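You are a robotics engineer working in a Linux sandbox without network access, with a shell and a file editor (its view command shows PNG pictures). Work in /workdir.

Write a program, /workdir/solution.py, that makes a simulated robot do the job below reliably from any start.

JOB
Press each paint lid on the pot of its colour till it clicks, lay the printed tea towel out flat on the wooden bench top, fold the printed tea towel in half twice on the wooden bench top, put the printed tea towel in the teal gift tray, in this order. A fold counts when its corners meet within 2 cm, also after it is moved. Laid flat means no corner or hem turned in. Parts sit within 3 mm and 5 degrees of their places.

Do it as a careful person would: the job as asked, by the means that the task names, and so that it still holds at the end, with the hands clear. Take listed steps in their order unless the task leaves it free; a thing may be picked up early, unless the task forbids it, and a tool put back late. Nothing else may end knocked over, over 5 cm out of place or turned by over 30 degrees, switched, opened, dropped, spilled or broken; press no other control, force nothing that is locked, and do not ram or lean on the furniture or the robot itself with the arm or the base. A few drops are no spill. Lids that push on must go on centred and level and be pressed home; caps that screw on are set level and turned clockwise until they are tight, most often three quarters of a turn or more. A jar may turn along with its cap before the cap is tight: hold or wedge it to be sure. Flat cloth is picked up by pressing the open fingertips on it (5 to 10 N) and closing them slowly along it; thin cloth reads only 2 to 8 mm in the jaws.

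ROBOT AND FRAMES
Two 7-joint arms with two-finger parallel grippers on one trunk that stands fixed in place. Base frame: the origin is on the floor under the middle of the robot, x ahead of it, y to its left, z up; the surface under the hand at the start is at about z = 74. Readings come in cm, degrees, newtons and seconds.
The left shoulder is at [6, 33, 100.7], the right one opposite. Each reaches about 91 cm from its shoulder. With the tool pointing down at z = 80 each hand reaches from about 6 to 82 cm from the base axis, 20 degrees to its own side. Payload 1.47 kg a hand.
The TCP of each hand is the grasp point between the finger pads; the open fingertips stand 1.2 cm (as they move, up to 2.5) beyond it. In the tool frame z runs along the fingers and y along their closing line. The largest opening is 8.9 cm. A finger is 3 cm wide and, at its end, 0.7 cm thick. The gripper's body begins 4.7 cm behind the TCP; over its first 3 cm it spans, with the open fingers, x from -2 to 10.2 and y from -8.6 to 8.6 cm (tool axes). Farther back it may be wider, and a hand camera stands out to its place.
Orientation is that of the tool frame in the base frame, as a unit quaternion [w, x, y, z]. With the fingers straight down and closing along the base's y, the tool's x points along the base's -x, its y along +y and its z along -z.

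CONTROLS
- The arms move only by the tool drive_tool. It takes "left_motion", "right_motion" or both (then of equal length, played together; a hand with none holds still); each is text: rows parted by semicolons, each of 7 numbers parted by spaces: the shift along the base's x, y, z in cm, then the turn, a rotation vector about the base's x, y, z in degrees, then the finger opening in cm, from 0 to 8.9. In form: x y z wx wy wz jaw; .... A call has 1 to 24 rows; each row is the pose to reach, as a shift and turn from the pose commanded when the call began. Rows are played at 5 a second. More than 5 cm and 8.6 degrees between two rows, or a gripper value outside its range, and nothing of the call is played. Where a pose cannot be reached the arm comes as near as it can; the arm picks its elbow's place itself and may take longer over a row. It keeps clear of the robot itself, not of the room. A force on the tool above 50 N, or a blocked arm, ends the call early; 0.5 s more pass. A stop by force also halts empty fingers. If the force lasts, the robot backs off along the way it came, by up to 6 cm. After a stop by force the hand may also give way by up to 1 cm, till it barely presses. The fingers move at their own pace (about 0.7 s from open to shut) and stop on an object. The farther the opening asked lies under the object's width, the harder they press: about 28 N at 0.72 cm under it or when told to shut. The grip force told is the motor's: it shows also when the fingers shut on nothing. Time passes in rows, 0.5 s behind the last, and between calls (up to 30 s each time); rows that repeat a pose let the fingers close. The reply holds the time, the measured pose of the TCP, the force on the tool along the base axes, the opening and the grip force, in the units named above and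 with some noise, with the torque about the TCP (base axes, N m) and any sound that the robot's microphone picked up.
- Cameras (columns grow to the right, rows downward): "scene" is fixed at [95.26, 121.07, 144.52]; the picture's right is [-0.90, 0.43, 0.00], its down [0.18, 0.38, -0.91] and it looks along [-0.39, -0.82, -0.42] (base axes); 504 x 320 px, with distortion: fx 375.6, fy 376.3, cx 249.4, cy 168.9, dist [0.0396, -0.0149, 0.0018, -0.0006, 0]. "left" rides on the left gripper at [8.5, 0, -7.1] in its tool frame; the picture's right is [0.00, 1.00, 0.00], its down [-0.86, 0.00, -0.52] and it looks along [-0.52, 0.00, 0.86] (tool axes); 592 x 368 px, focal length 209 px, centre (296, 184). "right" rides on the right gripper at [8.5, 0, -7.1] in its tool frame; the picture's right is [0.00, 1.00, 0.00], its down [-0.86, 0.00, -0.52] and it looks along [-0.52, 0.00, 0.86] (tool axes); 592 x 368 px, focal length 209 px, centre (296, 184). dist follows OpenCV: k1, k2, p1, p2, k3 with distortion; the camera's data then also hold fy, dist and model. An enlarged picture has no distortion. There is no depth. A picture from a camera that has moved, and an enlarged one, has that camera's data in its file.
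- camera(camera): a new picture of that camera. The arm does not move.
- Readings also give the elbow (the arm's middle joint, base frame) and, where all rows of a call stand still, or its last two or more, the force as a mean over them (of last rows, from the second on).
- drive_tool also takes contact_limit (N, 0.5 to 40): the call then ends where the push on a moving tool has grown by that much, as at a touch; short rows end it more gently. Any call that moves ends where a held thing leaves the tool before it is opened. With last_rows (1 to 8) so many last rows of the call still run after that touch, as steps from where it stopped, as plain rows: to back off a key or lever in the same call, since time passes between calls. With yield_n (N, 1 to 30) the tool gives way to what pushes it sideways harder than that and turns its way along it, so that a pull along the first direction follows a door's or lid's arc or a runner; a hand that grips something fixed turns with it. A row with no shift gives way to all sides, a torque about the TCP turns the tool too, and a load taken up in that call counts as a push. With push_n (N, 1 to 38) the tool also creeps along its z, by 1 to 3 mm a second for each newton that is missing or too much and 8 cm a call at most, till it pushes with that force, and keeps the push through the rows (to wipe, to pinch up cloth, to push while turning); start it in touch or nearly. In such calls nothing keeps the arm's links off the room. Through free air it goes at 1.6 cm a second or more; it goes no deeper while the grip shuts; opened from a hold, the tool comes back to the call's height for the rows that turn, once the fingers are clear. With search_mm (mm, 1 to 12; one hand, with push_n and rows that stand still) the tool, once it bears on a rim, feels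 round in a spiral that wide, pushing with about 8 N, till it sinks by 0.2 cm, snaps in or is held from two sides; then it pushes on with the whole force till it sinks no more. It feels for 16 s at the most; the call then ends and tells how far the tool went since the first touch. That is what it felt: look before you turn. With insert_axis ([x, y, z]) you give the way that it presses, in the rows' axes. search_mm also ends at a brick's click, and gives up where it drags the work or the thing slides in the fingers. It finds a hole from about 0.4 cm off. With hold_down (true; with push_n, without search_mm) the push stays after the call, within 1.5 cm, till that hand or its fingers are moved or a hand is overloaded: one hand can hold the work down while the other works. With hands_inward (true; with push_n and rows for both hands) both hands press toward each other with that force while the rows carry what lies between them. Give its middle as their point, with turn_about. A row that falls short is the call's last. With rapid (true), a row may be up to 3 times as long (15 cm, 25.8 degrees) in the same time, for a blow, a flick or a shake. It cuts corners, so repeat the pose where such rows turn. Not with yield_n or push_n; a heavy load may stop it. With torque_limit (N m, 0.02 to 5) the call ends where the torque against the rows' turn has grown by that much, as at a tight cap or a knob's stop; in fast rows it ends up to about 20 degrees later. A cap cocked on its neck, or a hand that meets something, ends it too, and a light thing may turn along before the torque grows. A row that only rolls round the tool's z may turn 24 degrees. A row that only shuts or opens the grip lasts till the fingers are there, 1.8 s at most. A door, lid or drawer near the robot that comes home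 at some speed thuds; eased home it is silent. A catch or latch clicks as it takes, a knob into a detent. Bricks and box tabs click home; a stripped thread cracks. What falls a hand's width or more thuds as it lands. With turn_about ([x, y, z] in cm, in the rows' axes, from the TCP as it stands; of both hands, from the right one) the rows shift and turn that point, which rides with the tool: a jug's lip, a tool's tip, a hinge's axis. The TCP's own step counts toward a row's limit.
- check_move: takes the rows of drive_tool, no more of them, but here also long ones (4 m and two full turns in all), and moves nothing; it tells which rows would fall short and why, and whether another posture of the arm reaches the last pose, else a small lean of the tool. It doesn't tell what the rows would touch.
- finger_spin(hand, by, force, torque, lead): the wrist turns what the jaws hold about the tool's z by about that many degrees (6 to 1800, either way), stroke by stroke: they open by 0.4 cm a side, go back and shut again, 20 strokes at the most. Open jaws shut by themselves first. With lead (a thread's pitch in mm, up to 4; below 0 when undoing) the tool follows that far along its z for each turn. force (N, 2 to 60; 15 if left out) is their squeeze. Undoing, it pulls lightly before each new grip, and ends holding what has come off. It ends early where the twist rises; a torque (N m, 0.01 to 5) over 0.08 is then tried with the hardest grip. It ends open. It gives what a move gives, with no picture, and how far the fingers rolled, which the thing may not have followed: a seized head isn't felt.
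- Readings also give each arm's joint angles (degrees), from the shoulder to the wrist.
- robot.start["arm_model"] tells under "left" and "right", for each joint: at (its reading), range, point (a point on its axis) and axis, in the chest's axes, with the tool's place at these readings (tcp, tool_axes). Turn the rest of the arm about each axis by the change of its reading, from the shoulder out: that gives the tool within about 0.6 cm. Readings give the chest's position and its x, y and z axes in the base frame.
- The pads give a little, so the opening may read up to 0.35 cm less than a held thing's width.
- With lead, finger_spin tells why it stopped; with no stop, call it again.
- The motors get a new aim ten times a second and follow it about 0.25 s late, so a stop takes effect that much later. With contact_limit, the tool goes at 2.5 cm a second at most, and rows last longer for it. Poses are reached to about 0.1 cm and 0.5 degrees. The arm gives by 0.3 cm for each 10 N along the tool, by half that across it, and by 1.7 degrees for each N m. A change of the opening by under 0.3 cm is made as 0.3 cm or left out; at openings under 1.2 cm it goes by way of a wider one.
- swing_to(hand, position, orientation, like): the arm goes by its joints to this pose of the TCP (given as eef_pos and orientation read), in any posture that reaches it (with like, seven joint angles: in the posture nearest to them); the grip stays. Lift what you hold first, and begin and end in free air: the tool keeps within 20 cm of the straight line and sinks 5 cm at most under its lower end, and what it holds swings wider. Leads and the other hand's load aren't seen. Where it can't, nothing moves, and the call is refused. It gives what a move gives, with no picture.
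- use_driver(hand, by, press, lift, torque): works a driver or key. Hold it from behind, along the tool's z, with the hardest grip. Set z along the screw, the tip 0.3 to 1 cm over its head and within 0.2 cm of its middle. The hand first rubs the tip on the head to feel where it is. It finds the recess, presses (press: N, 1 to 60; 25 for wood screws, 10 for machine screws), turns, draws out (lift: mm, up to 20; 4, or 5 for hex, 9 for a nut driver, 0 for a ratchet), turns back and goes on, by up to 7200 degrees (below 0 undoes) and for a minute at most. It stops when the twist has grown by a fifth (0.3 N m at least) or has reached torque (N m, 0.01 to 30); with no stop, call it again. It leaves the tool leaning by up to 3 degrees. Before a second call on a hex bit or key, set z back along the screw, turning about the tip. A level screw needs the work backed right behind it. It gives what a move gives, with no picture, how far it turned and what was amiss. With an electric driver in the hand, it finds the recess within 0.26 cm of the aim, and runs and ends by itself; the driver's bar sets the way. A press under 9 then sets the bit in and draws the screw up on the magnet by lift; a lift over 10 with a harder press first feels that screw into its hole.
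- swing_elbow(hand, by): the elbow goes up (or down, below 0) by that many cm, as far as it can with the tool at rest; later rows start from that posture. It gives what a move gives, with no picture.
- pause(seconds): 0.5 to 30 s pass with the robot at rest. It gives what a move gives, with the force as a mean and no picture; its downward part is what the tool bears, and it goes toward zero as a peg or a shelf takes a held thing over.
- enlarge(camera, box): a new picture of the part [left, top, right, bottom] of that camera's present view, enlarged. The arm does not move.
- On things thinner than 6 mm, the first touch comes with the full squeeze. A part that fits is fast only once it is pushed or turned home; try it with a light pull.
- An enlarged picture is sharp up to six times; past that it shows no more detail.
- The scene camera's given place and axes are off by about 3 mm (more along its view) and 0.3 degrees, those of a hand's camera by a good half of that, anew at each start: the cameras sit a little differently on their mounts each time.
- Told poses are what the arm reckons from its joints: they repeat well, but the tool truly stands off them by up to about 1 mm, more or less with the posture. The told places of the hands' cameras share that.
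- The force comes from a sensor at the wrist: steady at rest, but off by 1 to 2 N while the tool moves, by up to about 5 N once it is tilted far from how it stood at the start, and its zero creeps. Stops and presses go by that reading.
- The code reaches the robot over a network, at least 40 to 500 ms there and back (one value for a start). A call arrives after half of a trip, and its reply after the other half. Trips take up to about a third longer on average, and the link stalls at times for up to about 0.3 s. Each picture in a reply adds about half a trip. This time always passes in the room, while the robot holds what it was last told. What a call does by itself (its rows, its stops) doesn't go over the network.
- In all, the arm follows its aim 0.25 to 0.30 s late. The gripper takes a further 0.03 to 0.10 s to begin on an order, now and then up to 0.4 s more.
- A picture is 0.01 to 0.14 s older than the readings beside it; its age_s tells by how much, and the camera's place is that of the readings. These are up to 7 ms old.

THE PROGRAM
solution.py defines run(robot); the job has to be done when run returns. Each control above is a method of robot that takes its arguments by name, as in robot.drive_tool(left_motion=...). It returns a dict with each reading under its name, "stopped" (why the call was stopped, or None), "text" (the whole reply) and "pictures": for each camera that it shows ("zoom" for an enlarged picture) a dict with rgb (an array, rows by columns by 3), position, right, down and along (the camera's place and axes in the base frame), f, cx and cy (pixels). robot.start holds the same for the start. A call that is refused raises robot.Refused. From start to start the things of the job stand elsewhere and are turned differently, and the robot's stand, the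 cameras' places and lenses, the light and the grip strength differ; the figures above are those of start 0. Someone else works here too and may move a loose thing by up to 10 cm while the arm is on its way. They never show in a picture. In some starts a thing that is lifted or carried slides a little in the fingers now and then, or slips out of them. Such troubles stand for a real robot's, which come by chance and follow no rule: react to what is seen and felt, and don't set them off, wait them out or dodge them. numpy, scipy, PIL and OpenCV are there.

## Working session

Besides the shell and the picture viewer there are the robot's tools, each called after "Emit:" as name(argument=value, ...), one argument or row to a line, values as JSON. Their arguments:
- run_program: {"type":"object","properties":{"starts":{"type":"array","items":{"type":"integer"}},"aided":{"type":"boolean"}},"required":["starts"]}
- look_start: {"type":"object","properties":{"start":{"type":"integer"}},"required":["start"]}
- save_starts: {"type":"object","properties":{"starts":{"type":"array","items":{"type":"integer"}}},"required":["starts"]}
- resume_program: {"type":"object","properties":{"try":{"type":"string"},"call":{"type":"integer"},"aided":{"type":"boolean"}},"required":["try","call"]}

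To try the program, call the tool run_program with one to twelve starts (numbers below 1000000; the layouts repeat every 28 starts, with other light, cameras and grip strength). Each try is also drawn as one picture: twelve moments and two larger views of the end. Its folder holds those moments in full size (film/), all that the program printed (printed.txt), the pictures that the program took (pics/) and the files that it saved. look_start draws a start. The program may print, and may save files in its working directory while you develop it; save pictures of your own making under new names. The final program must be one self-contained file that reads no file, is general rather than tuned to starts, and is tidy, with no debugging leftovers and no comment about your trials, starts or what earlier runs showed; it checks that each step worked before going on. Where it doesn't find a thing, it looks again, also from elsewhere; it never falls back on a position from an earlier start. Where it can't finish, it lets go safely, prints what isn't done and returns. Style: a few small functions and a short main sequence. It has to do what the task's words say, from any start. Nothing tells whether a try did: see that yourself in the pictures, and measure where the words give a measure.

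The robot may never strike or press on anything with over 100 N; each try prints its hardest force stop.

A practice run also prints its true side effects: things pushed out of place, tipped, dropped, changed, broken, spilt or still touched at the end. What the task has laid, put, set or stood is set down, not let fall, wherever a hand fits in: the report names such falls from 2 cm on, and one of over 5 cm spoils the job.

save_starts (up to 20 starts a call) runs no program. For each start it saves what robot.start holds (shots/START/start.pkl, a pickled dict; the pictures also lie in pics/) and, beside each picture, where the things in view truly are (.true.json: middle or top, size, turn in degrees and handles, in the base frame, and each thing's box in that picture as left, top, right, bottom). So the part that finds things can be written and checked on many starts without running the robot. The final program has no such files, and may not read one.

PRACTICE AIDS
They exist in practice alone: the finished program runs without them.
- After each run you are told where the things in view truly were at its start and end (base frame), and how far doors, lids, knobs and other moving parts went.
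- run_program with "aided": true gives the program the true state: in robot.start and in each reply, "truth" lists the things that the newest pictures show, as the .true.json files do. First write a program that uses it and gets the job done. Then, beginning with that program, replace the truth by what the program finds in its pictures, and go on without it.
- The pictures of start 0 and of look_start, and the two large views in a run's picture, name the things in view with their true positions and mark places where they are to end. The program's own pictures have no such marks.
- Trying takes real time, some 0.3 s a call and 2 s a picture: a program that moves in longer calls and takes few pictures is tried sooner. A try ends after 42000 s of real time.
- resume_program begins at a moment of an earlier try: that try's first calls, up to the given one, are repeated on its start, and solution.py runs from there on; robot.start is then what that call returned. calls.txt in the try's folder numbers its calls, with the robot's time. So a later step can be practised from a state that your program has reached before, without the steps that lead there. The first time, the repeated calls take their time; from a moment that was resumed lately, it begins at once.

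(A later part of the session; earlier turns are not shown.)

```bash
cd /workdir; cat src/base.py src/geom.py
```

```text
import collections
import contextlib
import itertools

import cv2
import numpy as np
from scipy import ndimage as ndi
from scipy.spatial.transform import Rotation as Rot

HANDS = ("left", "right")
OTHER = {"left": "right", "right": "left"}
SIDE = {"left": 1.0, "right": -1.0}
SHOULDER = {"left": np.array([6.0, 33.0, 100.7]), "right": np.array([6.0, -33.0, 100.7])}
OPEN = 8.9
TOP = 74.0
TIP = 2.45
STRAIGHT = 23.0
DOWN = Rot.from_matrix(np.diag([-1.0, 1.0, -1.0]))


def vec(*a):
    return np.array(a, float)


def norm(v):
    return np.linalg.norm(v, axis=-1)


def unit(v):
    return v / max(norm(v), 1e-9)


def heading(v):
    return np.degrees(np.arctan2(v[1], v[0]))


def toward(angle):
    return vec(np.cos(np.radians(angle)), np.sin(np.radians(angle)))


def right_of(v):
    return vec(v[1], -v[0])


def nearest_turn(angle, near, period=360):
    return near + (angle - near + period / 2) % period - period / 2


def tip_length(jaw):
    """How far the fingertips stand beyond the TCP at this opening."""
    return np.sqrt(5.5 ** 2 - (jaw / 2 - 0.9) ** 2) - 3.0


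def pose(xy, z, yaw=180.0, lean=(0.0, 0.0)):
    """Fingertip place, turn about the tool and the lean of the fingers (degrees toward base x and y)."""
    return vec(xy[0], xy[1], z, yaw, lean[0], lean[1])


def rotation(p):
    return Rot.from_rotvec([p[5], -p[4], 0], degrees=True) * Rot.from_euler("z", p[3], degrees=True) * DOWN


def pointing(p):
    tilt = np.radians(norm(p[4:]))
    return vec(*(unit(p[4:]) * np.sin(tilt)), -np.cos(tilt))


def advance(p, distance):
    return p + vec(*(distance * pointing(p)), 0, 0, 0)


def tcp(p):
    return advance(p, -TIP)[:3]


def stretch(hand, p):
    """Distance from shoulder to wrist; the straight arm spans 64.9 cm."""
    z = pointing(p)
    v = p[:3] - (24.7 + TIP) * z - SHOULDER[hand]
    return np.hypot(v @ z, norm(v - (v @ z) * z) - 7.6)


def reachable(hand, p, limit=62.5):
    """The pose, leaning toward or away from the shoulder as far as it takes to reach it."""
    p = p.copy()
    out = p[:2] - SHOULDER[hand][:2]
    p[4:] -= unit(out) * max(0, 19 - norm(out) - 0.5 * (p[2] - TOP)) / 0.3
    for _ in range(40):
        if stretch(hand, p) > limit:
            p[4:] += 2 * unit(out)
    return p


def motion(a, b):
    """Shift of the TCP and rotation vector that lead from one pose to another."""
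    return vec(*(tcp(b) - tcp(a)), *(rotation(b) * rotation(a).inv()).as_rotvec(degrees=True))


def subdivided(paths, step, turn):
    """The hands' paths in equally many short steps."""
    dense = {h: path[:1] for h, path in paths.items()}
    for legs in zip(*(zip(path, path[1:]) for path in paths.values())):
        n = int(max(max(norm(b[:3] - a[:3]) / step, norm(tcp(b) - tcp(a)) / 4.7, norm(b[3:] - a[3:]) / turn) for a, b in legs)) + 1
        while max(norm(motion(p, p + (b - a) / n)[3:]) for a, b in legs for p in (a, b - (b - a) / n)) > turn + 0.4:
            n += 1
        for h, (a, b) in zip(paths, legs):
            dense[h] += list(np.linspace(a, b, n + 1)[1:])
    return dense


class Setback(Exception):
    """A step did not work; the scene has to be looked at again."""


class Bot:
    def __init__(self, robot):
        self.robot = robot
        self.state = robot.start
        self.gains = {h: white_balance(robot.start["pictures"][h]) for h in HANDS}
        self.jaw = {h: min(OPEN, robot.start[h + "_width"]) if robot.start[h + "_finger_force"] < 3 else 0.0 for h in HANDS}

    def pose(self, h):
        w, x, y, z = self.state[h + "_orientation"]
        turn = Rot.from_quat([x, y, z, w])
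        z = turn.apply([0, 0, 1])
        lean = unit(z[:2]) * np.degrees(np.arccos(np.clip(-z[2], -1, 1)))
        ahead = (Rot.from_rotvec([lean[1], -lean[0], 0], degrees=True).inv() * turn).apply([-1, 0, 0])
        tip = vec(*self.state[h + "_eef_pos"]) + TIP * z
        wound = 180 + SIDE[h] * self.state[h + "_joint angles"][6] + heading(tip - SHOULDER[h])
        return pose(tip, tip[2], nearest_turn(heading(ahead), wound), lean)

    def force(self, h):
        return vec(*self.state[h + "_wrist_force"])

    def wrench(self, h):
        return vec(*self.force(h), *self.state[h + "_ft_torque"])

    def width(self, h):
        return self.state[h + "_width"]

    def heard(self, *sounds):
        return any(s in line for line in self.state["text"].splitlines() if line.startswith("heard") for s in sounds)

    def play(self, rows, **options):
        text = {h + "_motion": "; ".join(" ".join("%.3f" % v for v in r) for r in rs) for h, rs in rows.items()}
        self.state = self.robot.drive_tool(**text, **options)
        self.jaw.update({h: rs[-1][6] for h, rs in rows.items()})
        return self.state

    def follow(self, paths, jaw=None, step=4.5, turn=8.0, **options):
        """Moves the hands together through their lists of poses, and goes on where an elbow was only late in making way."""
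        ahead = subdivided({h: [self.pose(h), *path] for h, path in paths.items()}, step, turn)
        jaws = self.jaw | (jaw if isinstance(jaw, dict) else {} if jaw is None else dict.fromkeys(paths, jaw))
        delays = 0
        while len(next(iter(ahead.values()))) > 1:
            if self.play({h: [[*motion(ps[0], p), jaws[h]] for p in ps[1:25]] for h, ps in ahead.items()}, **options)["stopped"]:
                break
            if not self.misses({h: ps[:25][-1] for h, ps in ahead.items()}):
                ahead = {h: ps[24:] for h, ps in ahead.items()}
            elif "would meet" in self.state["text"] and delays < 3:
                for h in ahead if "robot's body" in self.state["text"] else ():
                    self.lift_elbow(h)
                done = np.argmin(sum(norm(np.array(ps[:-1][:24])[:, :3] - self.pose(h)[:3]) for h, ps in ahead.items()))
                ahead = subdivided({h: [self.pose(h), *ps[done + 1:]] for h, ps in ahead.items()}, step, turn)
                delays += 1
            else:
                break
        return self.state

    def misses(self, poses):
        return any(norm(self.pose(h)[:3] - p[:3]) > 2.5 for h, p in poses.items())

    def go(self, h, *poses, **kw):
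        return self.follow({h: poses}, **kw)

    def settle(self, h, goal):
        for _ in range(4):
            if norm(self.pose(h)[:2] - goal[:2]) > 0.04:
                self.go(h, goal)

    def shift(self, h, by, **kw):
        return self.go(h, self.pose(h) + vec(*by, 0, 0, 0), **kw)

    def fingers(self, hands, *jaws, **options):
        return self.play({h: [[0, 0, 0, 0, 0, 0, j] for j in jaws] for h in hands}, **options)

    def relax(self, h):
        """Brings the elbow up; in free air also back, if it has bent through the straight posture or wound round the shoulder."""
        joints = vec(*self.state[h + "_joint angles"])
        like = joints + max(0, STRAIGHT - joints[3]) * vec(0, -1.1, 0, 2, 0, -0.9, 0)
        turn = heading(self.pose(h)[:2] - SHOULDER[h][:2])
        wrist = SIDE[h] * (self.pose(h)[3] - 180 - turn)
        if abs(joints[2]) > 100 or abs(wrist - joints[6]) > 30:
            like[[0, 1, 2, 4, 6]] = -SIDE[h] * turn, like[1] * np.cos(np.radians(joints[2])), 0, 0, wrist
        with contextlib.suppress(self.robot.Refused):
            if any(like != joints) and self.pose(h)[2] > TOP + 7:
                log("RELAX", h, joints)
                self.state = self.robot.swing_to(hand=h, position=self.state[h + "_eef_pos"], orientation=self.state[h + "_orientation"], like=like.tolist())
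        self.lift_elbow(h)

    def lift_elbow(self, h):
        with contextlib.suppress(self.robot.Refused):
            self.state = self.robot.swing_elbow(hand=h, by=15)

    def look(self, cam, box=None):
        if box is None:
            pic = self.robot.camera(camera=cam)["pictures"][cam]
        else:
            pic = self.robot.enlarge(camera=cam, box=list(box))["pictures"]["zoom"]
        return pic | {"rgb": np.uint8(np.minimum(pic["rgb"] * self.gains.get(cam, 1.0), 255))}


def project(pic, points):
    d = np.asarray(points, float) - pic["position"]
    depth = np.maximum(d @ pic["along"], 1e-3)
    return np.stack([pic["cx"] + pic["f"] * (d @ pic["right"]) / depth,
                     pic["cy"] + pic["f"] * (d @ pic["down"]) / depth], -1) - 0.5


def locate(pic, pixels, z):
    """Where the rays of these pixels meet the level plane at height z."""
    px = np.asarray(pixels, float) + 0.5
    ray = (pic["along"] + (px[..., :1] - pic["cx"]) / pic["f"] * pic["right"]
           + (px[..., 1:] - pic["cy"]) / pic["f"] * pic["down"])
    return pic["position"] + ray * (z - pic["position"][2]) / np.minimum(ray[..., 2:], -1e-3)


def sample(image, pixels):
    px = np.float32(pixels)
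    return cv2.remap(image, px[..., 0], px[..., 1], cv2.INTER_LINEAR)


def lab(rgb):
    return cv2.cvtColor(np.float32(rgb) / 255, cv2.COLOR_RGB2Lab)


class Plan:
    """A picture redrawn as seen from above on the level z; rows run along x, columns along y."""

    def __init__(self, pic, z, low, high, cell):
        self.low, self.cell = np.asarray(low, float), cell
        x, y = np.meshgrid(*(np.arange(a, b, cell) for a, b in zip(low, high)), indexing="ij")
        self.xy = np.dstack([x, y])
        px = project(pic, np.dstack([x, y, np.full(x.shape, z)]))
        self.rgb = sample(np.float32(pic["rgb"]), px)
        self.seen = sample(np.ones(pic["rgb"].shape[:2], np.float32), px) > 0.99

    def around(self, image, radius):
        """The image's values at this distance from each cell, in 16 directions."""
        shifts = [toward(a) * radius / self.cell for a in np.arange(16) * 22.5]
        return np.array([cv2.warpAffine(image, np.float32([[1, 0, -v], [0, 1, -u]]), image.shape[1::-1]) for u, v in shifts])

    def peaks(self, score, least, apart):
        """Cells where the score peaks, the best one last."""
        top = (score == ndi.maximum_filter(score, int(2 * apart / self.cell))) & (score > least)
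        return sorted(zip(*np.nonzero(top)), key=lambda i: score[i])


def white_balance(pic):
    """Gains that give the bench top, which fills most of the picture, its usual colour."""
    plan = Plan(pic, TOP, (35, -50), (85, 25), 0.5)
    wood = plan.rgb[plan.seen & (plan.rgb[..., 0] > np.maximum(plan.rgb[..., 1], 70))] + 5
    gains = vec(1.26, 1, 0.84) / np.median(wood / wood[:, 1:2], 0) if len(wood) else np.ones(3)
    return gains / gains.min()


def maximise(score, guess, spread, rounds=12, count=300):
    """Cross-entropy search; score rates a whole array of candidates at once."""
    random = np.random.default_rng(0)
    best, cover = np.asarray(guess, float), np.diag(np.square(spread, dtype=float))
    for _ in range(rounds):
        tries = np.vstack([best, random.multivariate_normal(best, cover, count)])
        elite = tries[np.argsort(-score(tries))[:count // 8]]
        cover = 0.3 * cover + 0.7 * np.cov(elite.T)
        best = elite[0]
    return best
```

```bash
cd /workdir; cat src/lids.py src/lidsee.py; cat tools/mk.sh; ls runs | tail -40
```

```text
LID_HAND = "right"
PAINT_VIEWS = [pose((38, -46), 114, 340), pose((60, -46), 110, 180), pose((45, -68), 108, 250), pose((45, -25), 108, 250), pose((50, -55), 100, 100)]
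CLOSE_UP = (176, 115, 416, 264)


class PaintSet:
    """Where the pots and the loose lids were last seen."""

    def __init__(self, bot):
        self.bot, self.pots, self.lids, self.shut = bot, {}, {}, set()
        self.views = itertools.cycle(PAINT_VIEWS)

    def survey(self, colours):
        for view in itertools.islice(self.views, len(PAINT_VIEWS)):
            self.bot.shift(LID_HAND, (0, 0, max(0, 88 - self.bot.pose(LID_HAND)[2])))
            self.bot.go(LID_HAND, reachable(LID_HAND, view))
            pic = self.bot.look(LID_HAND)
            open_pots = spot_pots(pic)
            self.pots.update(open_pots)
            for colour, lid in spot_lids(pic).items():
                raised = locate(pic, project(pic, lid), POT_TOP)
                if all(norm(raised[:2] - pot) > 2.5 for pot in self.pots.values()):
                    self.lids[colour] = lid
                elif colour not in open_pots:
                    self.lids.setdefault(colour, raised)
            if all(c in self.pots and c in self.lids for c in colours):
                return True
        return False

    def yaw(self):
        """The hand's turn that closes the fingers along the rows of pots."""
        xy = np.array(list(self.pots.values()))
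        gaps = [heading(a - b) for a, b in itertools.combinations(xy, 2) if norm(a - b) < 6.3]
        return np.median([nearest_turn(g, 180, 90) for g in gaps or [0]])


def upright(xy, z, yaw):
    return reachable(LID_HAND, pose(xy, z, yaw), 64.7)


def holds_lid(bot):
    return 3.7 < bot.width(LID_HAND) < 4.35


def finger_room(pic, lid):
    """The turn at which the fingers come down on the plainest ground."""
    plan = Plan(pic, lid[2] - LID_HEIGHT / 2, lid[:2] - 5, lid[:2] + 5, 0.2)
    offset, colour = plan.xy - lid[:2], lab(plan.rgb)
    ground = np.median(colour[abs(norm(offset) - 3.3) < 0.4], 0)

    def clutter(yaw):
        under = (abs(offset @ toward(yaw)) < 1.8) & (abs(abs(offset @ toward(yaw + 90)) - 3.5) < 0.65)
        return max(np.percentile(norm(colour[under] - ground), 95), 9) + abs(yaw - 180) / 30
    return min(range(90, 271, 10), key=clutter)


def fetch_lid(bot, colour, near, yaw):
    bot.go(LID_HAND, upright(near, near[2] + 7.5, yaw), jaw=5.4)
    pic = bot.look(LID_HAND, CLOSE_UP)
    lid, quality = fit_lid(pic, colour, vec(*near, 0, 0), (0.7, 0.7, 0.5, 13, 13))
    log("LIDFIT", colour, lid, quality, TRUTH.get(colour + " paint lid"))
    if quality < 0.42:
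        raise Setback("the lid is not where it was")
    yaw = finger_room(pic, lid) if norm(lid[3:]) < 9 else nearest_turn(heading(lid[3:]), 180, 180)
    bot.go(LID_HAND, upright(lid, lid[2] + 5, yaw))
    bot.go(LID_HAND, upright(lid, lid[2] - 0.9, yaw), step=0.45, contact_limit=3.5)
    depth = lid[2] - bot.pose(LID_HAND)[2]
    if depth > -0.1:
        bot.shift(LID_HAND, (0, 0, np.clip(depth - 0.35, 0.05, 0.5)))
        bot.fingers([LID_HAND], 0)
    if not holds_lid(bot):
        bot.fingers([LID_HAND], 5.4)
        raise Setback("the fingers did not get the lid")
    bot.go(LID_HAND, upright(lid, max(POT_TOP, lid[2]) + 2.5, yaw), step=3)


def seating_pose(bot, colour, paints):
    """Sees lid and pot in one picture; returns the pose that has the lid on the pot's neck."""
    for last in (False, True):
        bot.go(LID_HAND, upright(paints.pots[colour], POT_TOP + 7, paints.yaw()))
        if not holds_lid(bot):
            raise Setback("the lid slipped out")
        pic, hand = bot.look(LID_HAND, CLOSE_UP), bot.pose(LID_HAND)
        rim, quality = fit_rim(pic, paints.pots[colour])
        paint = colour_at(Plan(pic, rim[2], rim[:2] - 1.2, rim[:2] + 1.2, 0.1), (12, 12))
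        log("RIMFIT", colour, rim, quality, paint)
        if quality > 0.45 and paint in (colour, "black"):
            break
        if last or not paints.survey([colour]):
            raise Setback("the pot is not to be seen")
    paints.pots[colour] = rim[:2]
    lid, quality = fit_lid(pic, colour, vec(*advance(hand, -0.3)[:3], 0, 0), (0.3, 0.3, 0.3, 10, 10))
    log("INHAND", colour, lid - hand[[0, 1, 2, 4, 5]], quality, TRUTH.get(colour + " paint lid"))
    if quality < 0.35 or norm(lid[3:]) > 9:
        raise Setback("the lid sits askew in the fingers")
    goal = hand[:3] + rim[:3] - lid[:3]
    return upright(goal, goal[2] - 0.1, hand[3])


def set_lid(bot, goal):
    above = goal + vec(0, 0, 1.0, 0, 0, 0)
    bot.go(LID_HAND, goal + vec(0, 0, 2.5, 0, 0, 0), goal + vec(0, 0, 1.3, 0, 0, 0), above, step=2.5)
    bot.settle(LID_HAND, above)
    bot.go(LID_HAND, goal, step=0.1, contact_limit=3)
    log("SET", bot.pose(LID_HAND) - goal)
    if bot.pose(LID_HAND)[2] > goal[2] + 0.35:
        bot.fingers([LID_HAND], 0, 0, push_n=6, search_mm=2.5)
    bot.fingers([LID_HAND], 4.7)
    bot.shift(LID_HAND, (0, 0, 2.5), step=1.3)


def press_lid(bot):
    """Presses with the shut fingertips, harder step by step and without side force, till the lid clicks."""
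    bot.fingers([LID_HAND], 0)
    bot.go(LID_HAND, upright(bot.pose(LID_HAND), POT_TOP + 2.2, bot.pose(LID_HAND)[3]))
    zero = bot.force(LID_HAND)
    bot.shift(LID_HAND, (0, 0, -2), step=0.25, contact_limit=4)
    clicked = bot.heard("snap", "click")
    while not clicked and bot.force(LID_HAND)[2] < 40 and bot.pose(LID_HAND)[2] > POT_TOP:
        bot.shift(LID_HAND, (*(bot.force(LID_HAND) - zero)[:2] / 40, -0.3))
        clicked = bot.heard("snap", "click")
    bot.shift(LID_HAND, (0, 0, 4), step=2)
    return clicked


def lay_aside(bot, paints):
    """Sets the held lid down on bare bench, where it lies level."""
    spot = np.mean(list(paints.pots.values()), 0) + (-3, 17)
    while any(norm(spot - lid[:2]) < 8 for lid in paints.lids.values()):
        spot[1] += 2
    bot.go(LID_HAND, upright(spot, POT_TOP + 5, 180))
    bot.go(LID_HAND, upright(spot, TOP, 180), step=0.45, contact_limit=5)
    bot.fingers([LID_HAND], 4.5, 5.4)


def shut_pot(bot, paints, colour, yaw):
    if not (colour in paints.pots and colour in paints.lids or paints.survey([colour])):
        raise Setback("lid or pot not found")
    fetch_lid(bot, colour, paints.lids[colour], yaw)
    set_lid(bot, seating_pose(bot, colour, paints))
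    paints.lids[colour] = vec(*paints.pots[colour], POT_TOP)
    if press_lid(bot):
        paints.shut.add(colour)


def shut_pots(bot):
    """Returns the colours whose pots are still open."""
    paints = PaintSet(bot)
    paints.survey(COLOURS)
    for colour in sorted(COLOURS, key=lambda c: paints.pots.get(c, [99])[0]):
        for yaw in (180, 180, 260, 100, 220, 140):
            try:
                shut_pot(bot, paints, colour, yaw)
            except Setback as trouble:
                log("SETBACK", colour, trouble)
                paints.lids.pop(colour, None)
                if holds_lid(bot):
                    lay_aside(bot, paints)
            if colour in paints.shut:
                break
    return set(COLOURS) - paints.shut


LID_RADIUS, LID_HEIGHT = 1.97, 1.2
RIM_INNER, RIM_OUTER, POT_TOP = 1.45, 1.71, TOP + 4.2
HUES = {"red": -1, "orange": 22, "yellow": 45, "green": 130, "blue": 224}
COLOURS = (*HUES, "black")
PAINT_AREA = (15, -100), (90, 15)


def hue_and_saturation(rgb):
    hsv = cv2.cvtColor(np.float32(rgb).reshape(-1, 1, 3) / 255, cv2.COLOR_RGB2HSV).reshape(np.shape(rgb))
    return hsv[..., 0], hsv[..., 1]


def colour_at(plan, i):
    """Names a round patch by its least glaring part."""
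    rgb = plan.rgb[norm(plan.xy - plan.xy[i]) < 1.1]
    hue, saturation = hue_and_saturation(rgb[rgb.min(1) <= np.percentile(rgb.min(1), 35)].mean(0))
    name = min(HUES, key=lambda n: abs(nearest_turn(hue - HUES[n], 0)))
    return name if saturation > (0.16 if name == "green" else 0.27) else "black"


def spot_pots(pic):
    """Open pots by colour: white rings, darker inside and outside."""
    plan = Plan(pic, POT_TOP, *PAINT_AREA, 0.15)
    white = np.log(cv2.GaussianBlur(plan.rgb.min(2), (0, 0), 0.7) + 20)
    inside, rim, outside = (plan.around(white, r) for r in (1.1, 1.6, 2.3))
    score = np.sort(np.sqrt(np.clip(rim - inside, 0, 0.5) * np.clip(rim - outside, 0, 0.5)), 0)[:10].mean(0)
    return {colour_at(plan, i): plan.xy[i] for i in plan.peaks(score, 0.23, 2)}


def spot_lids(pic):
    """Lids by colour: plain discs that stand out from wood."""
    plan = Plan(pic, TOP + LID_HEIGHT, *PAINT_AREA, 0.25)
    rgb = cv2.GaussianBlur(plan.rgb, (0, 0), 0.8)
    colour = lab(rgb) * np.float32([0.6, 1, 1])
    inside = plan.around(colour, 1.45)
    contrast = np.sort(norm(inside - plan.around(colour, 3.0)), 0)[1:5].mean(0)
    hue, saturation = hue_and_saturation(rgb)
    on_wood = plan.around(np.float32((hue < 50) & (saturation > 0.15)), 3.5).mean(0) > 0.35
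    score = contrast / (norm(inside - colour).mean(0) + 4) * on_wood * ndi.binary_erosion(plan.seen, iterations=8)
    return {colour_at(plan, i): vec(*plan.xy[i], TOP + LID_HEIGHT) for i in plan.peaks(score, 1.8, 2)}


def round_edge(pic, image, discs, radius, near, far, step):
    """Outward steps of the image along each disc's outline, which lies at height near on the camera's side and far on the other.

    A disc is x, y, z and the lean of its axis as in a pose."""
    axes = Rot.from_rotvec(np.c_[discs[:, 4], -discs[:, 3], 0 * discs[:, 3]], degrees=True).as_matrix()
    out = np.einsum("nij,jk->nki", axes[..., :2], toward(np.arange(0, 360, 7.5)))
    facing = np.einsum("nki,ni->nk", out, pic["position"] - discs[:, :3]) > radius
    middle = discs[:, None, :3] + np.where(facing, near, far)[..., None] * axes[:, None, :, 2]
    px = project(pic, middle + radius * out)
    way = px - project(pic, middle)
    way *= step / norm(way)[..., None]
    return sample(image, px + way) - sample(image, px - way)


def fit_disc(pic, image, rate, guess, spread):
    """Coarse to fine, from several tilts; returns the disc and how well its outline shows."""
    spread, scale = vec(*spread), pic["f"] / norm(guess[:3] - pic["position"])
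    pitch = vec(0, 0, 0, *unit(pic["along"][:2])) * spread
    fits = []
    for disc in np.unique([guess - 1.5 * pitch, guess, guess + 1.5 * pitch], axis=0):
        for blur, shift, lean in ((0.2, 1, 0.2), (0.07, 0.35, 0.6), (0.035, 0.15, 0.3)):
            soft, step = cv2.GaussianBlur(image, (0, 0), blur * scale), 1.2 * blur * scale
            disc = maximise(lambda d: rate(soft, d, step) - 0.002 * norm((d - guess) / (spread + 1e-6)) ** 2, disc, spread * [shift, shift, shift, lean, lean], 9, 160)
        fits.append((disc, rate(soft, disc[None], step)[0]))
    return max(fits, key=lambda fit: fit[1])


def fit_lid(pic, colour, guess, spread):
    def rate(image, discs, step):
        outline, face = (round_edge(pic, image, discs, LID_RADIUS, near, 0.56, step) for near in (-0.6, 0.56))
        return (np.arcsinh(-outline[..., 0] / 0.08) + 0.1 * np.arcsinh(abs(face[..., 1]) / 0.03)).mean(1) / 3
    image = np.dstack([tint(pic["rgb"], colour), np.log(np.float32(pic["rgb"]).mean(2) + 10)])
    return fit_disc(pic, image, rate, guess, spread)


def tint(rgb, colour):
    """How strongly each pixel shows this colour, whatever the shading."""
    rgb = np.float32(rgb) + 10
    if colour == "black":
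        return -0.7 * np.log(rgb[..., 0]) - abs(rgb[..., 0] - rgb[..., 2]) / 150
    return rgb @ np.float32(np.cos(np.radians(HUES[colour] - vec(0, 120, 240)))) / rgb.mean(-1)


def fit_rim(pic, xy):
    def rate(image, discs, step):
        inner, outer = (np.tanh(round_edge(pic, image, discs, r, 0, 0, step) / 50).mean(1) for r in (RIM_INNER, RIM_OUTER))
        return 0.25 * inner - 0.75 * outer
    return fit_disc(pic, np.float32(pic["rgb"].min(2)), rate, vec(*xy, POT_TOP, 0, 0), (0.6, 0.6, 0.2, 0, 0))
#!/bin/sh
cd /workdir/src && cat base.py geom.py dev.py lidsee.py lids.py clothsee.py devcloth.py cloth.py $1.py > ../solution.py
039_start445
039_start447
040_start449
040_start452
040_start455
040_start461
040_start468
040_start472
040_start473
040_start475
040_start477
040_start480
040_start483
040_start489
041_start496
041_start500
041_start501
041_start503
041_start505
041_start508
041_start511
041_start517
041_start524
041_start528
041_start529
041_start531
042_start533
042_start536
042_start539
042_start545
042_start552
042_start556
042_start557
042_start559
042_start561
042_start564
042_start567
042_start573
043_start552
044_start552
```

```bash
cd /workdir; ls runs | cut -c1-3 | uniq -c; ls runs/041_start496/pics | wc -l; grep -h -B1 "PEER" runs/041_*/log.txt | cut -c1-220 | head -60; cat tools/pl.py; cat tools/f3.py; nproc; python -c "import torch" ; python -c "import sklearn"; pip list 2>/dev/null | head -60
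```

```text
      1 003
      3 004
     12 005
     12 006
     12 007
      7 008
      4 009
     12 010
      6 011
     12 012
     12 013
      1 014
      1 015
      1 016
      1 017
      1 018
      1 019
      1 020
     12 021
     12 022
      1 023
      1 024
     12 025
      1 026
      1 027
      1 028
     12 029
     12 030
      4 031
      3 032
      2 033
     12 034
      3 035
      1 036
     12 037
     12 038
     12 039
     12 040
     12 041
     12 042
      1 043
      1 044
234
#413 [2708] PIC 109 right [216, 150, 376, 250] [[62.1, -5.3, 77.6], [61.4, -9.8, 74.2], [60.9, -9.3, 74.1], [65.3, -7.2, 75.8]] 0.28 78.5
PEER TW (62.1 -5.3 3.6) (61.4 -9.8 0.2) (60.9 -9.3 0.1) (65.3 -7.2 1.8) xy 4.9 xyz 5.7 open 0.28 top 4.5
--
#160 [1147] PIC 52 right [216, 150, 376, 250] [[63.0, -9.2, 74.2], [64.5, -9.0, 74.1], [64.2, -7.9, 74.5], [62.1, -9.7, 74.5]] 0.23 76.5
PEER TW (63.0 -9.2 0.2) (64.5 -9.0 0.1) (64.2 -7.9 0.5) (62.1 -9.7 0.5) xy 2.8 xyz 2.8 open 0.23 top 2.5
--
#204 [1343] PIC 67 left [216, 150, 376, 250] [[44.3, 35.8, 74.5], [46.3, 40.5, 74.5], [51.7, 11.1, 75.1], [48.3, 8.1, 74.3]] 0.37 79.6
PEER TW (44.3 35.8 0.5) (46.3 40.5 0.5) (51.7 11.1 1.1) (48.3 8.1 0.3) xy 32.5 xyz 32.5 open 0.37 top 5.6
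--
#362 [2189] PIC 119 right [216, 150, 376, 250] [[62.2, -10.8, 74.1], [61.0, -10.8, 75.0], [61.3, -10.3, 75.0], [61.7, -11.4, 74.6]] 0.22 77.4
PEER TW (62.2 -10.8 0.1) (61.0 -10.8 1.0) (61.3 -10.3 1.0) (61.7 -11.4 0.6) xy 1.2 xyz 1.5 open 0.22 top 3.4
--
#404 [2415] PIC 134 left [216, 150, 376, 250] [[40.7, 37.7, 74.5], [45.4, 38.4, 74.9], [46.3, 38.5, 75.2], [41.2, 37.1, 74.7]] 0.3 76.9
PEER TW (40.7 37.7 0.5) (45.4 38.4 0.9) (46.3 38.5 1.2) (41.2 37.1 0.7) xy 5.7 xyz 5.7 open 0.3 top 2.9
--
#162 [1296] PIC 52 right [216, 150, 376, 250] [[67.7, -8.9, 74.7], [67.8, -0.2, 74.8], [68.5, -2.1, 75.4], [67.0, -9.5, 74.9]] 0.22 77.1
PEER TW (67.7 -8.9 0.7) (67.8 -0.2 0.8) (68.5 -2.1 1.4) (67.0 -9.5 0.9) xy 9.3 xyz 9.3 open 0.22 top 3.1
--
#206 [1543] PIC 67 left [216, 150, 376, 250] [[52.9, 46.8, 74.5], [54.8, 49.5, 75.4], [54.6, 50.5, 75.2], [53.5, 46.2, 74.8]] 0.28 78.5
PEER TW (52.9 46.8 0.5) (54.8 49.5 1.4) (54.6 50.5 1.2) (53.5 46.2 0.8) xy 4.4 xyz 4.5 open 0.28 top 4.5
--
#158 [1276] PIC 52 right [216, 150, 376, 250] [[66.5, -11.1, 74.1], [66.2, -11.1, 74.4], [65.8, -11.0, 74.3], [65.3, -12.2, 74.3]] 0.26 77.4
PEER TW (66.5 -11.1 0.1) (66.2 -11.1 0.4) (65.8 -11.0 0.3) (65.3 -12.2 0.3) xy 1.6 xyz 1.6 open 0.26 top 3.4
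--
#216 [1689] PIC 72 left [216, 150, 376, 250] [[56.2, 36.2, 74.5], [54.6, 36.6, 74.7], [55.2, 35.6, 74.8], [56.4, 35.1, 74.8]] 0.26 77.4
PEER TW (56.2 36.2 0.5) (54.6 36.6 0.7) (55.2 35.6 0.8) (56.4 35.1 0.8) xy 2.3 xyz 2.3 open 0.26 top 3.4
--
#160 [1286] PIC 52 right [216, 150, 376, 250] [[67.7, -8.6, 74.1], [68.9, -7.9, 74.1], [68.1, -5.9, 74.4], [65.7, -9.5, 74.3]] 0.26 77.6
PEER TW (67.7 -8.6 0.1) (68.9 -7.9 0.1) (68.1 -5.9 0.4) (65.7 -9.5 0.3) xy 4.3 xyz 4.3 open 0.26 top 3.6
--
#204 [1585] PIC 67 left [216, 150, 376, 250] [[55.2, 37.9, 74.6], [55.2, 39.9, 74.7], [55.2, 38.7, 74.8], [55.3, 36.7, 74.6]] 0.27 76.5
PEER TW (55.2 37.9 0.6) (55.2 39.9 0.7) (55.2 38.7 0.8) (55.3 36.7 0.6) xy 3.2 xyz 3.2 open 0.27 top 2.5
--
#326 [2253] PIC 96 right [216, 150, 376, 250] [[60.7, -12.8, 74.4], [59.0, -13.5, 74.4], [61.5, -13.5, 74.1], [60.8, -12.7, 74.2]] 0.26 77.2
PEER TW (60.7 -12.8 0.4) (59.0 -13.5 0.4) (61.5 -13.5 0.1) (60.8 -12.7 0.2) xy 2.5 xyz 2.5 open 0.26 top 3.2
--
#385 [2567] PIC 116 left [216, 150, 376, 250] [[49.4, 34.1, 74.7], [50.3, 33.1, 74.5], [49.8, 36.3, 74.5], [49.4, 34.2, 74.5]] 0.27 76.5
PEER TW (49.4 34.1 0.7) (50.3 33.1 0.5) (49.8 36.3 0.5) (49.4 34.2 0.5) xy 3.2 xyz 3.2 open 0.27 top 2.5
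--
#198 [1569] PIC 57 right [216, 150, 376, 250] [[58.4, -25.9, 76.8], [57.5, -23.5, 74.1], [58.1, -23.9, 74.2], [53.9, -26.6, 76.0]] 0.24 78.3
PEER TW (58.4 -25.9 2.8) (57.5 -23.5 0.1) (58.1 -23.9 0.2) (53.9 -26.6 2.0) xy 5.0 xyz 5.3 open 0.24 top 4.3
--
#242 [1784] PIC 72 left [216, 150, 376, 250] [[52.8, 22.5, 74.9], [48.6, 20.0, 74.5], [55.1, -7.2, 74.1], [49.6, -8.2, 75.3]] 0.32 81.4
PEER TW (52.8 22.5 0.9) (48.6 20.0 0.5) (55.1 -7.2 0.1) (49.6 -8.2 1.3) xy 30.9 xyz 30.9 open 0.32 top 7.4
--
#234 [1709] PIC 63 right [216, 150, 376, 250] [[55.4, -13.5, 74.3], [54.9, -16.6, 74.1], [45.2, 5.3, 74.5], [56.3, -12.6, 74.5]] 0.27 76.9
PEER TW (55.4 -13.5 0.3) (54.9 -16.6 0.1) (45.2 5.3 0.5) (56.3 -12.6 0.5) xy 24.0 xyz 24.0 open 0.27 top 2.9
--
#296 [2069] PIC 83 left [216, 150, 376, 250] [[48.1, 28.2, 74.1], [47.8, 25.9, 74.1], [31.8, 47.7, 75.4], [46.2, 48.0, 75.0]] 0.33 79.9
PEER TW (48.1 28.2 0.1) (47.8 25.9 0.1) (31.8 47.7 1.4) (46.2 48.0 1.0) xy 27.0 xyz 27.1 open 0.33 top 5.9
--
#166 [1214] PIC 52 right [216, 150, 376, 250] [[63.8, -9.4, 74.2], [64.8, -8.9, 74.4], [64.4, -8.0, 74.6], [62.8, -9.5, 74.3]] 0.25 77.5
PEER TW (63.8 -9.4 0.2) (64.8 -8.9 0.4) (64.4 -8.0 0.6) (62.8 -9.5 0.3) xy 2.2 xyz 2.2 open 0.25 top 3.5
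--
#210 [1419] PIC 67 left [216, 150, 376, 250] [[43.6, 39.7, 74.9], [43.6, 39.3, 75.0], [48.3, 27.1, 79.2], [46.3, 24.6, 81.0]] 0.27 81.0
PEER TW (43.6 39.7 0.9) (43.6 39.3 1.0) (48.3 27.1 5.2) (46.3 24.6 7.0) xy 15.3 xyz 16.5 open 0.27 top 7.0
--
#365 [2259] PIC 119 right [216, 150, 376, 250] [[62.3, -10.1, 75.5], [59.6, -12.7, 74.1], [61.9, -9.4, 75.2], [62.1, -9.5, 74.1]] 0.26 77.0
PEER TW (62.3 -10.1 1.5) (59.6 -12.7 0.1) (61.9 -9.4 1.2) (62.1 -9.5 0.1) xy 4.1 xyz 4.2 open 0.26 top 3.0
--
# pl.py RUN start:KEY[:off[:nth]],... cols half cell : plan views centred on the towel's true middle, with true corners (L1..L4 unlabelled)
import sys; sys.path.insert(0,'/workdir/tools')
from mv import *
run,keys,cols,half,cell=sys.argv[1:6]; half=float(half); cell=float(cell)
ims=[];lab=[]
for k in keys.split(','):
    a=k.split(':'); f=picbefore(f'/workdir/runs/{run}_start{a[0]}',a[1],*map(int,a[2:]))
    if not f: continue
    pic=loadpic(f); T=truth_of(f)['printed tea towel']; c=np.array(T['own_corners']); t=np.array((T.get('centre') or T.get('middle'))[:2])
    P=G['Plan'](pic,74.6,t-half,t+half,cell); im=np.uint8(P.rgb[:,:,::-1]).copy()
    for p in c: cv2.circle(im,tuple(int(v) for v in ((p[:2]-P.low)/P.cell)[::-1]),3,(255,0,255),1)
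    ims.append(im[::-1,::-1].copy()); lab.append(k)
mont(ims,int(cols),'/workdir/tmp/a.png',lab,1.0)
# f3.py RUN [starts] : corners by layer (L1..L4) in the towel's frame (toward hems, toward open selvedge), per stage
import sys,re,glob,numpy as np
def tw(l): return np.array([list(map(float,t.split())) for t in re.findall(r'\(([-\d. ]+)\)',l.split('TW')[1].split('xy')[0])])
def f(v): return '('+' '.join('%4.1f'%x for x in v)+')'
run=sys.argv[1]; KEYS=tuple(sys.argv[3].split(',')) if len(sys.argv)>3 else ('LOOSE','SWEPT','HUNG','CORNERS 1')
for d in sorted(glob.glob(f'/workdir/runs/{run}_start*'),key=lambda d:int(d.split('start')[1])):
    if len(sys.argv)>2 and sys.argv[2]!='-' and d.split('start')[1] not in sys.argv[2].split(','): continue
    L=open(d+'/log.txt').read().split('\n')
    var=[l for l in L if l.startswith('VARIANT')]
    print('==',d.split('start')[1],[l for l in L if l.startswith('TAG')][:1],re.findall(r'\[(\d+)\]',[l for l in L if l.startswith('#')][-1])[0],'s')
    o=None; tray=False; pend=[]
    for i,l in enumerate(L):
        if l.startswith('VIEW_flat'):
            o=None; tray=False; pend=[]
            if l.split()[2]=='True':
                c=tw(l); m=c.mean(0); o=[int(np.argmax((c-m)[:,:2]@v)) for v in ((1,-1),(-1,-1),(-1,1),(1,1))]
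                pend=['flat%s z'%l.split()[1]+f(c[o,2])]
        if o is None: continue
        if l.startswith('HELD'): pend.append('%s%s/%s'%(l.split()[1][0],*l.split()[2:4]))
        if l.startswith(('SETBACK','Traceback','CHECK')): print('   ',*pend,l[:150]); pend=[]
        if l.startswith('HUNG'): tray=True
        if l.startswith(KEYS) and 'TW (' in l:
            c=tw(l)[o]; D=np.linalg.norm((c[:,None]-c)[...,:2],axis=-1)
            if D[0,3]>25 and D[1,2]>25:
                print('   ',*pend,'F1 R'+f((c[0]-c[1])[:2]*(1,-1))+' L'+f((c[3]-c[2])[:2])+' z'+f(c[:,2])); pend=[]
            else:
                r=c-np.r_[c[:,:2].mean(0),0.4*tray]; r=r[:,[1,0,2]] if tray else r*(1,-1,1)
                if l.startswith('HUNG'): r[:,2]-=r[:,2].min()
                print('    %-6s'%l.split()[0],' '.join(f(p) for p in r),'xy %.1f 3d %.1f'%(D.max(),np.linalg.norm(c[:,None]-c,axis=-1).max()),*pend); pend=[]
2Traceback (most recent call last):
  File "<string>", line 1, in <module>
    import torch
ModuleNotFoundError: No module named 'torch'
Traceback (most recent call last):
  File "<string>", line 1, in <module>
    import sklearn
ModuleNotFoundError: No module named 'sklearn'
```

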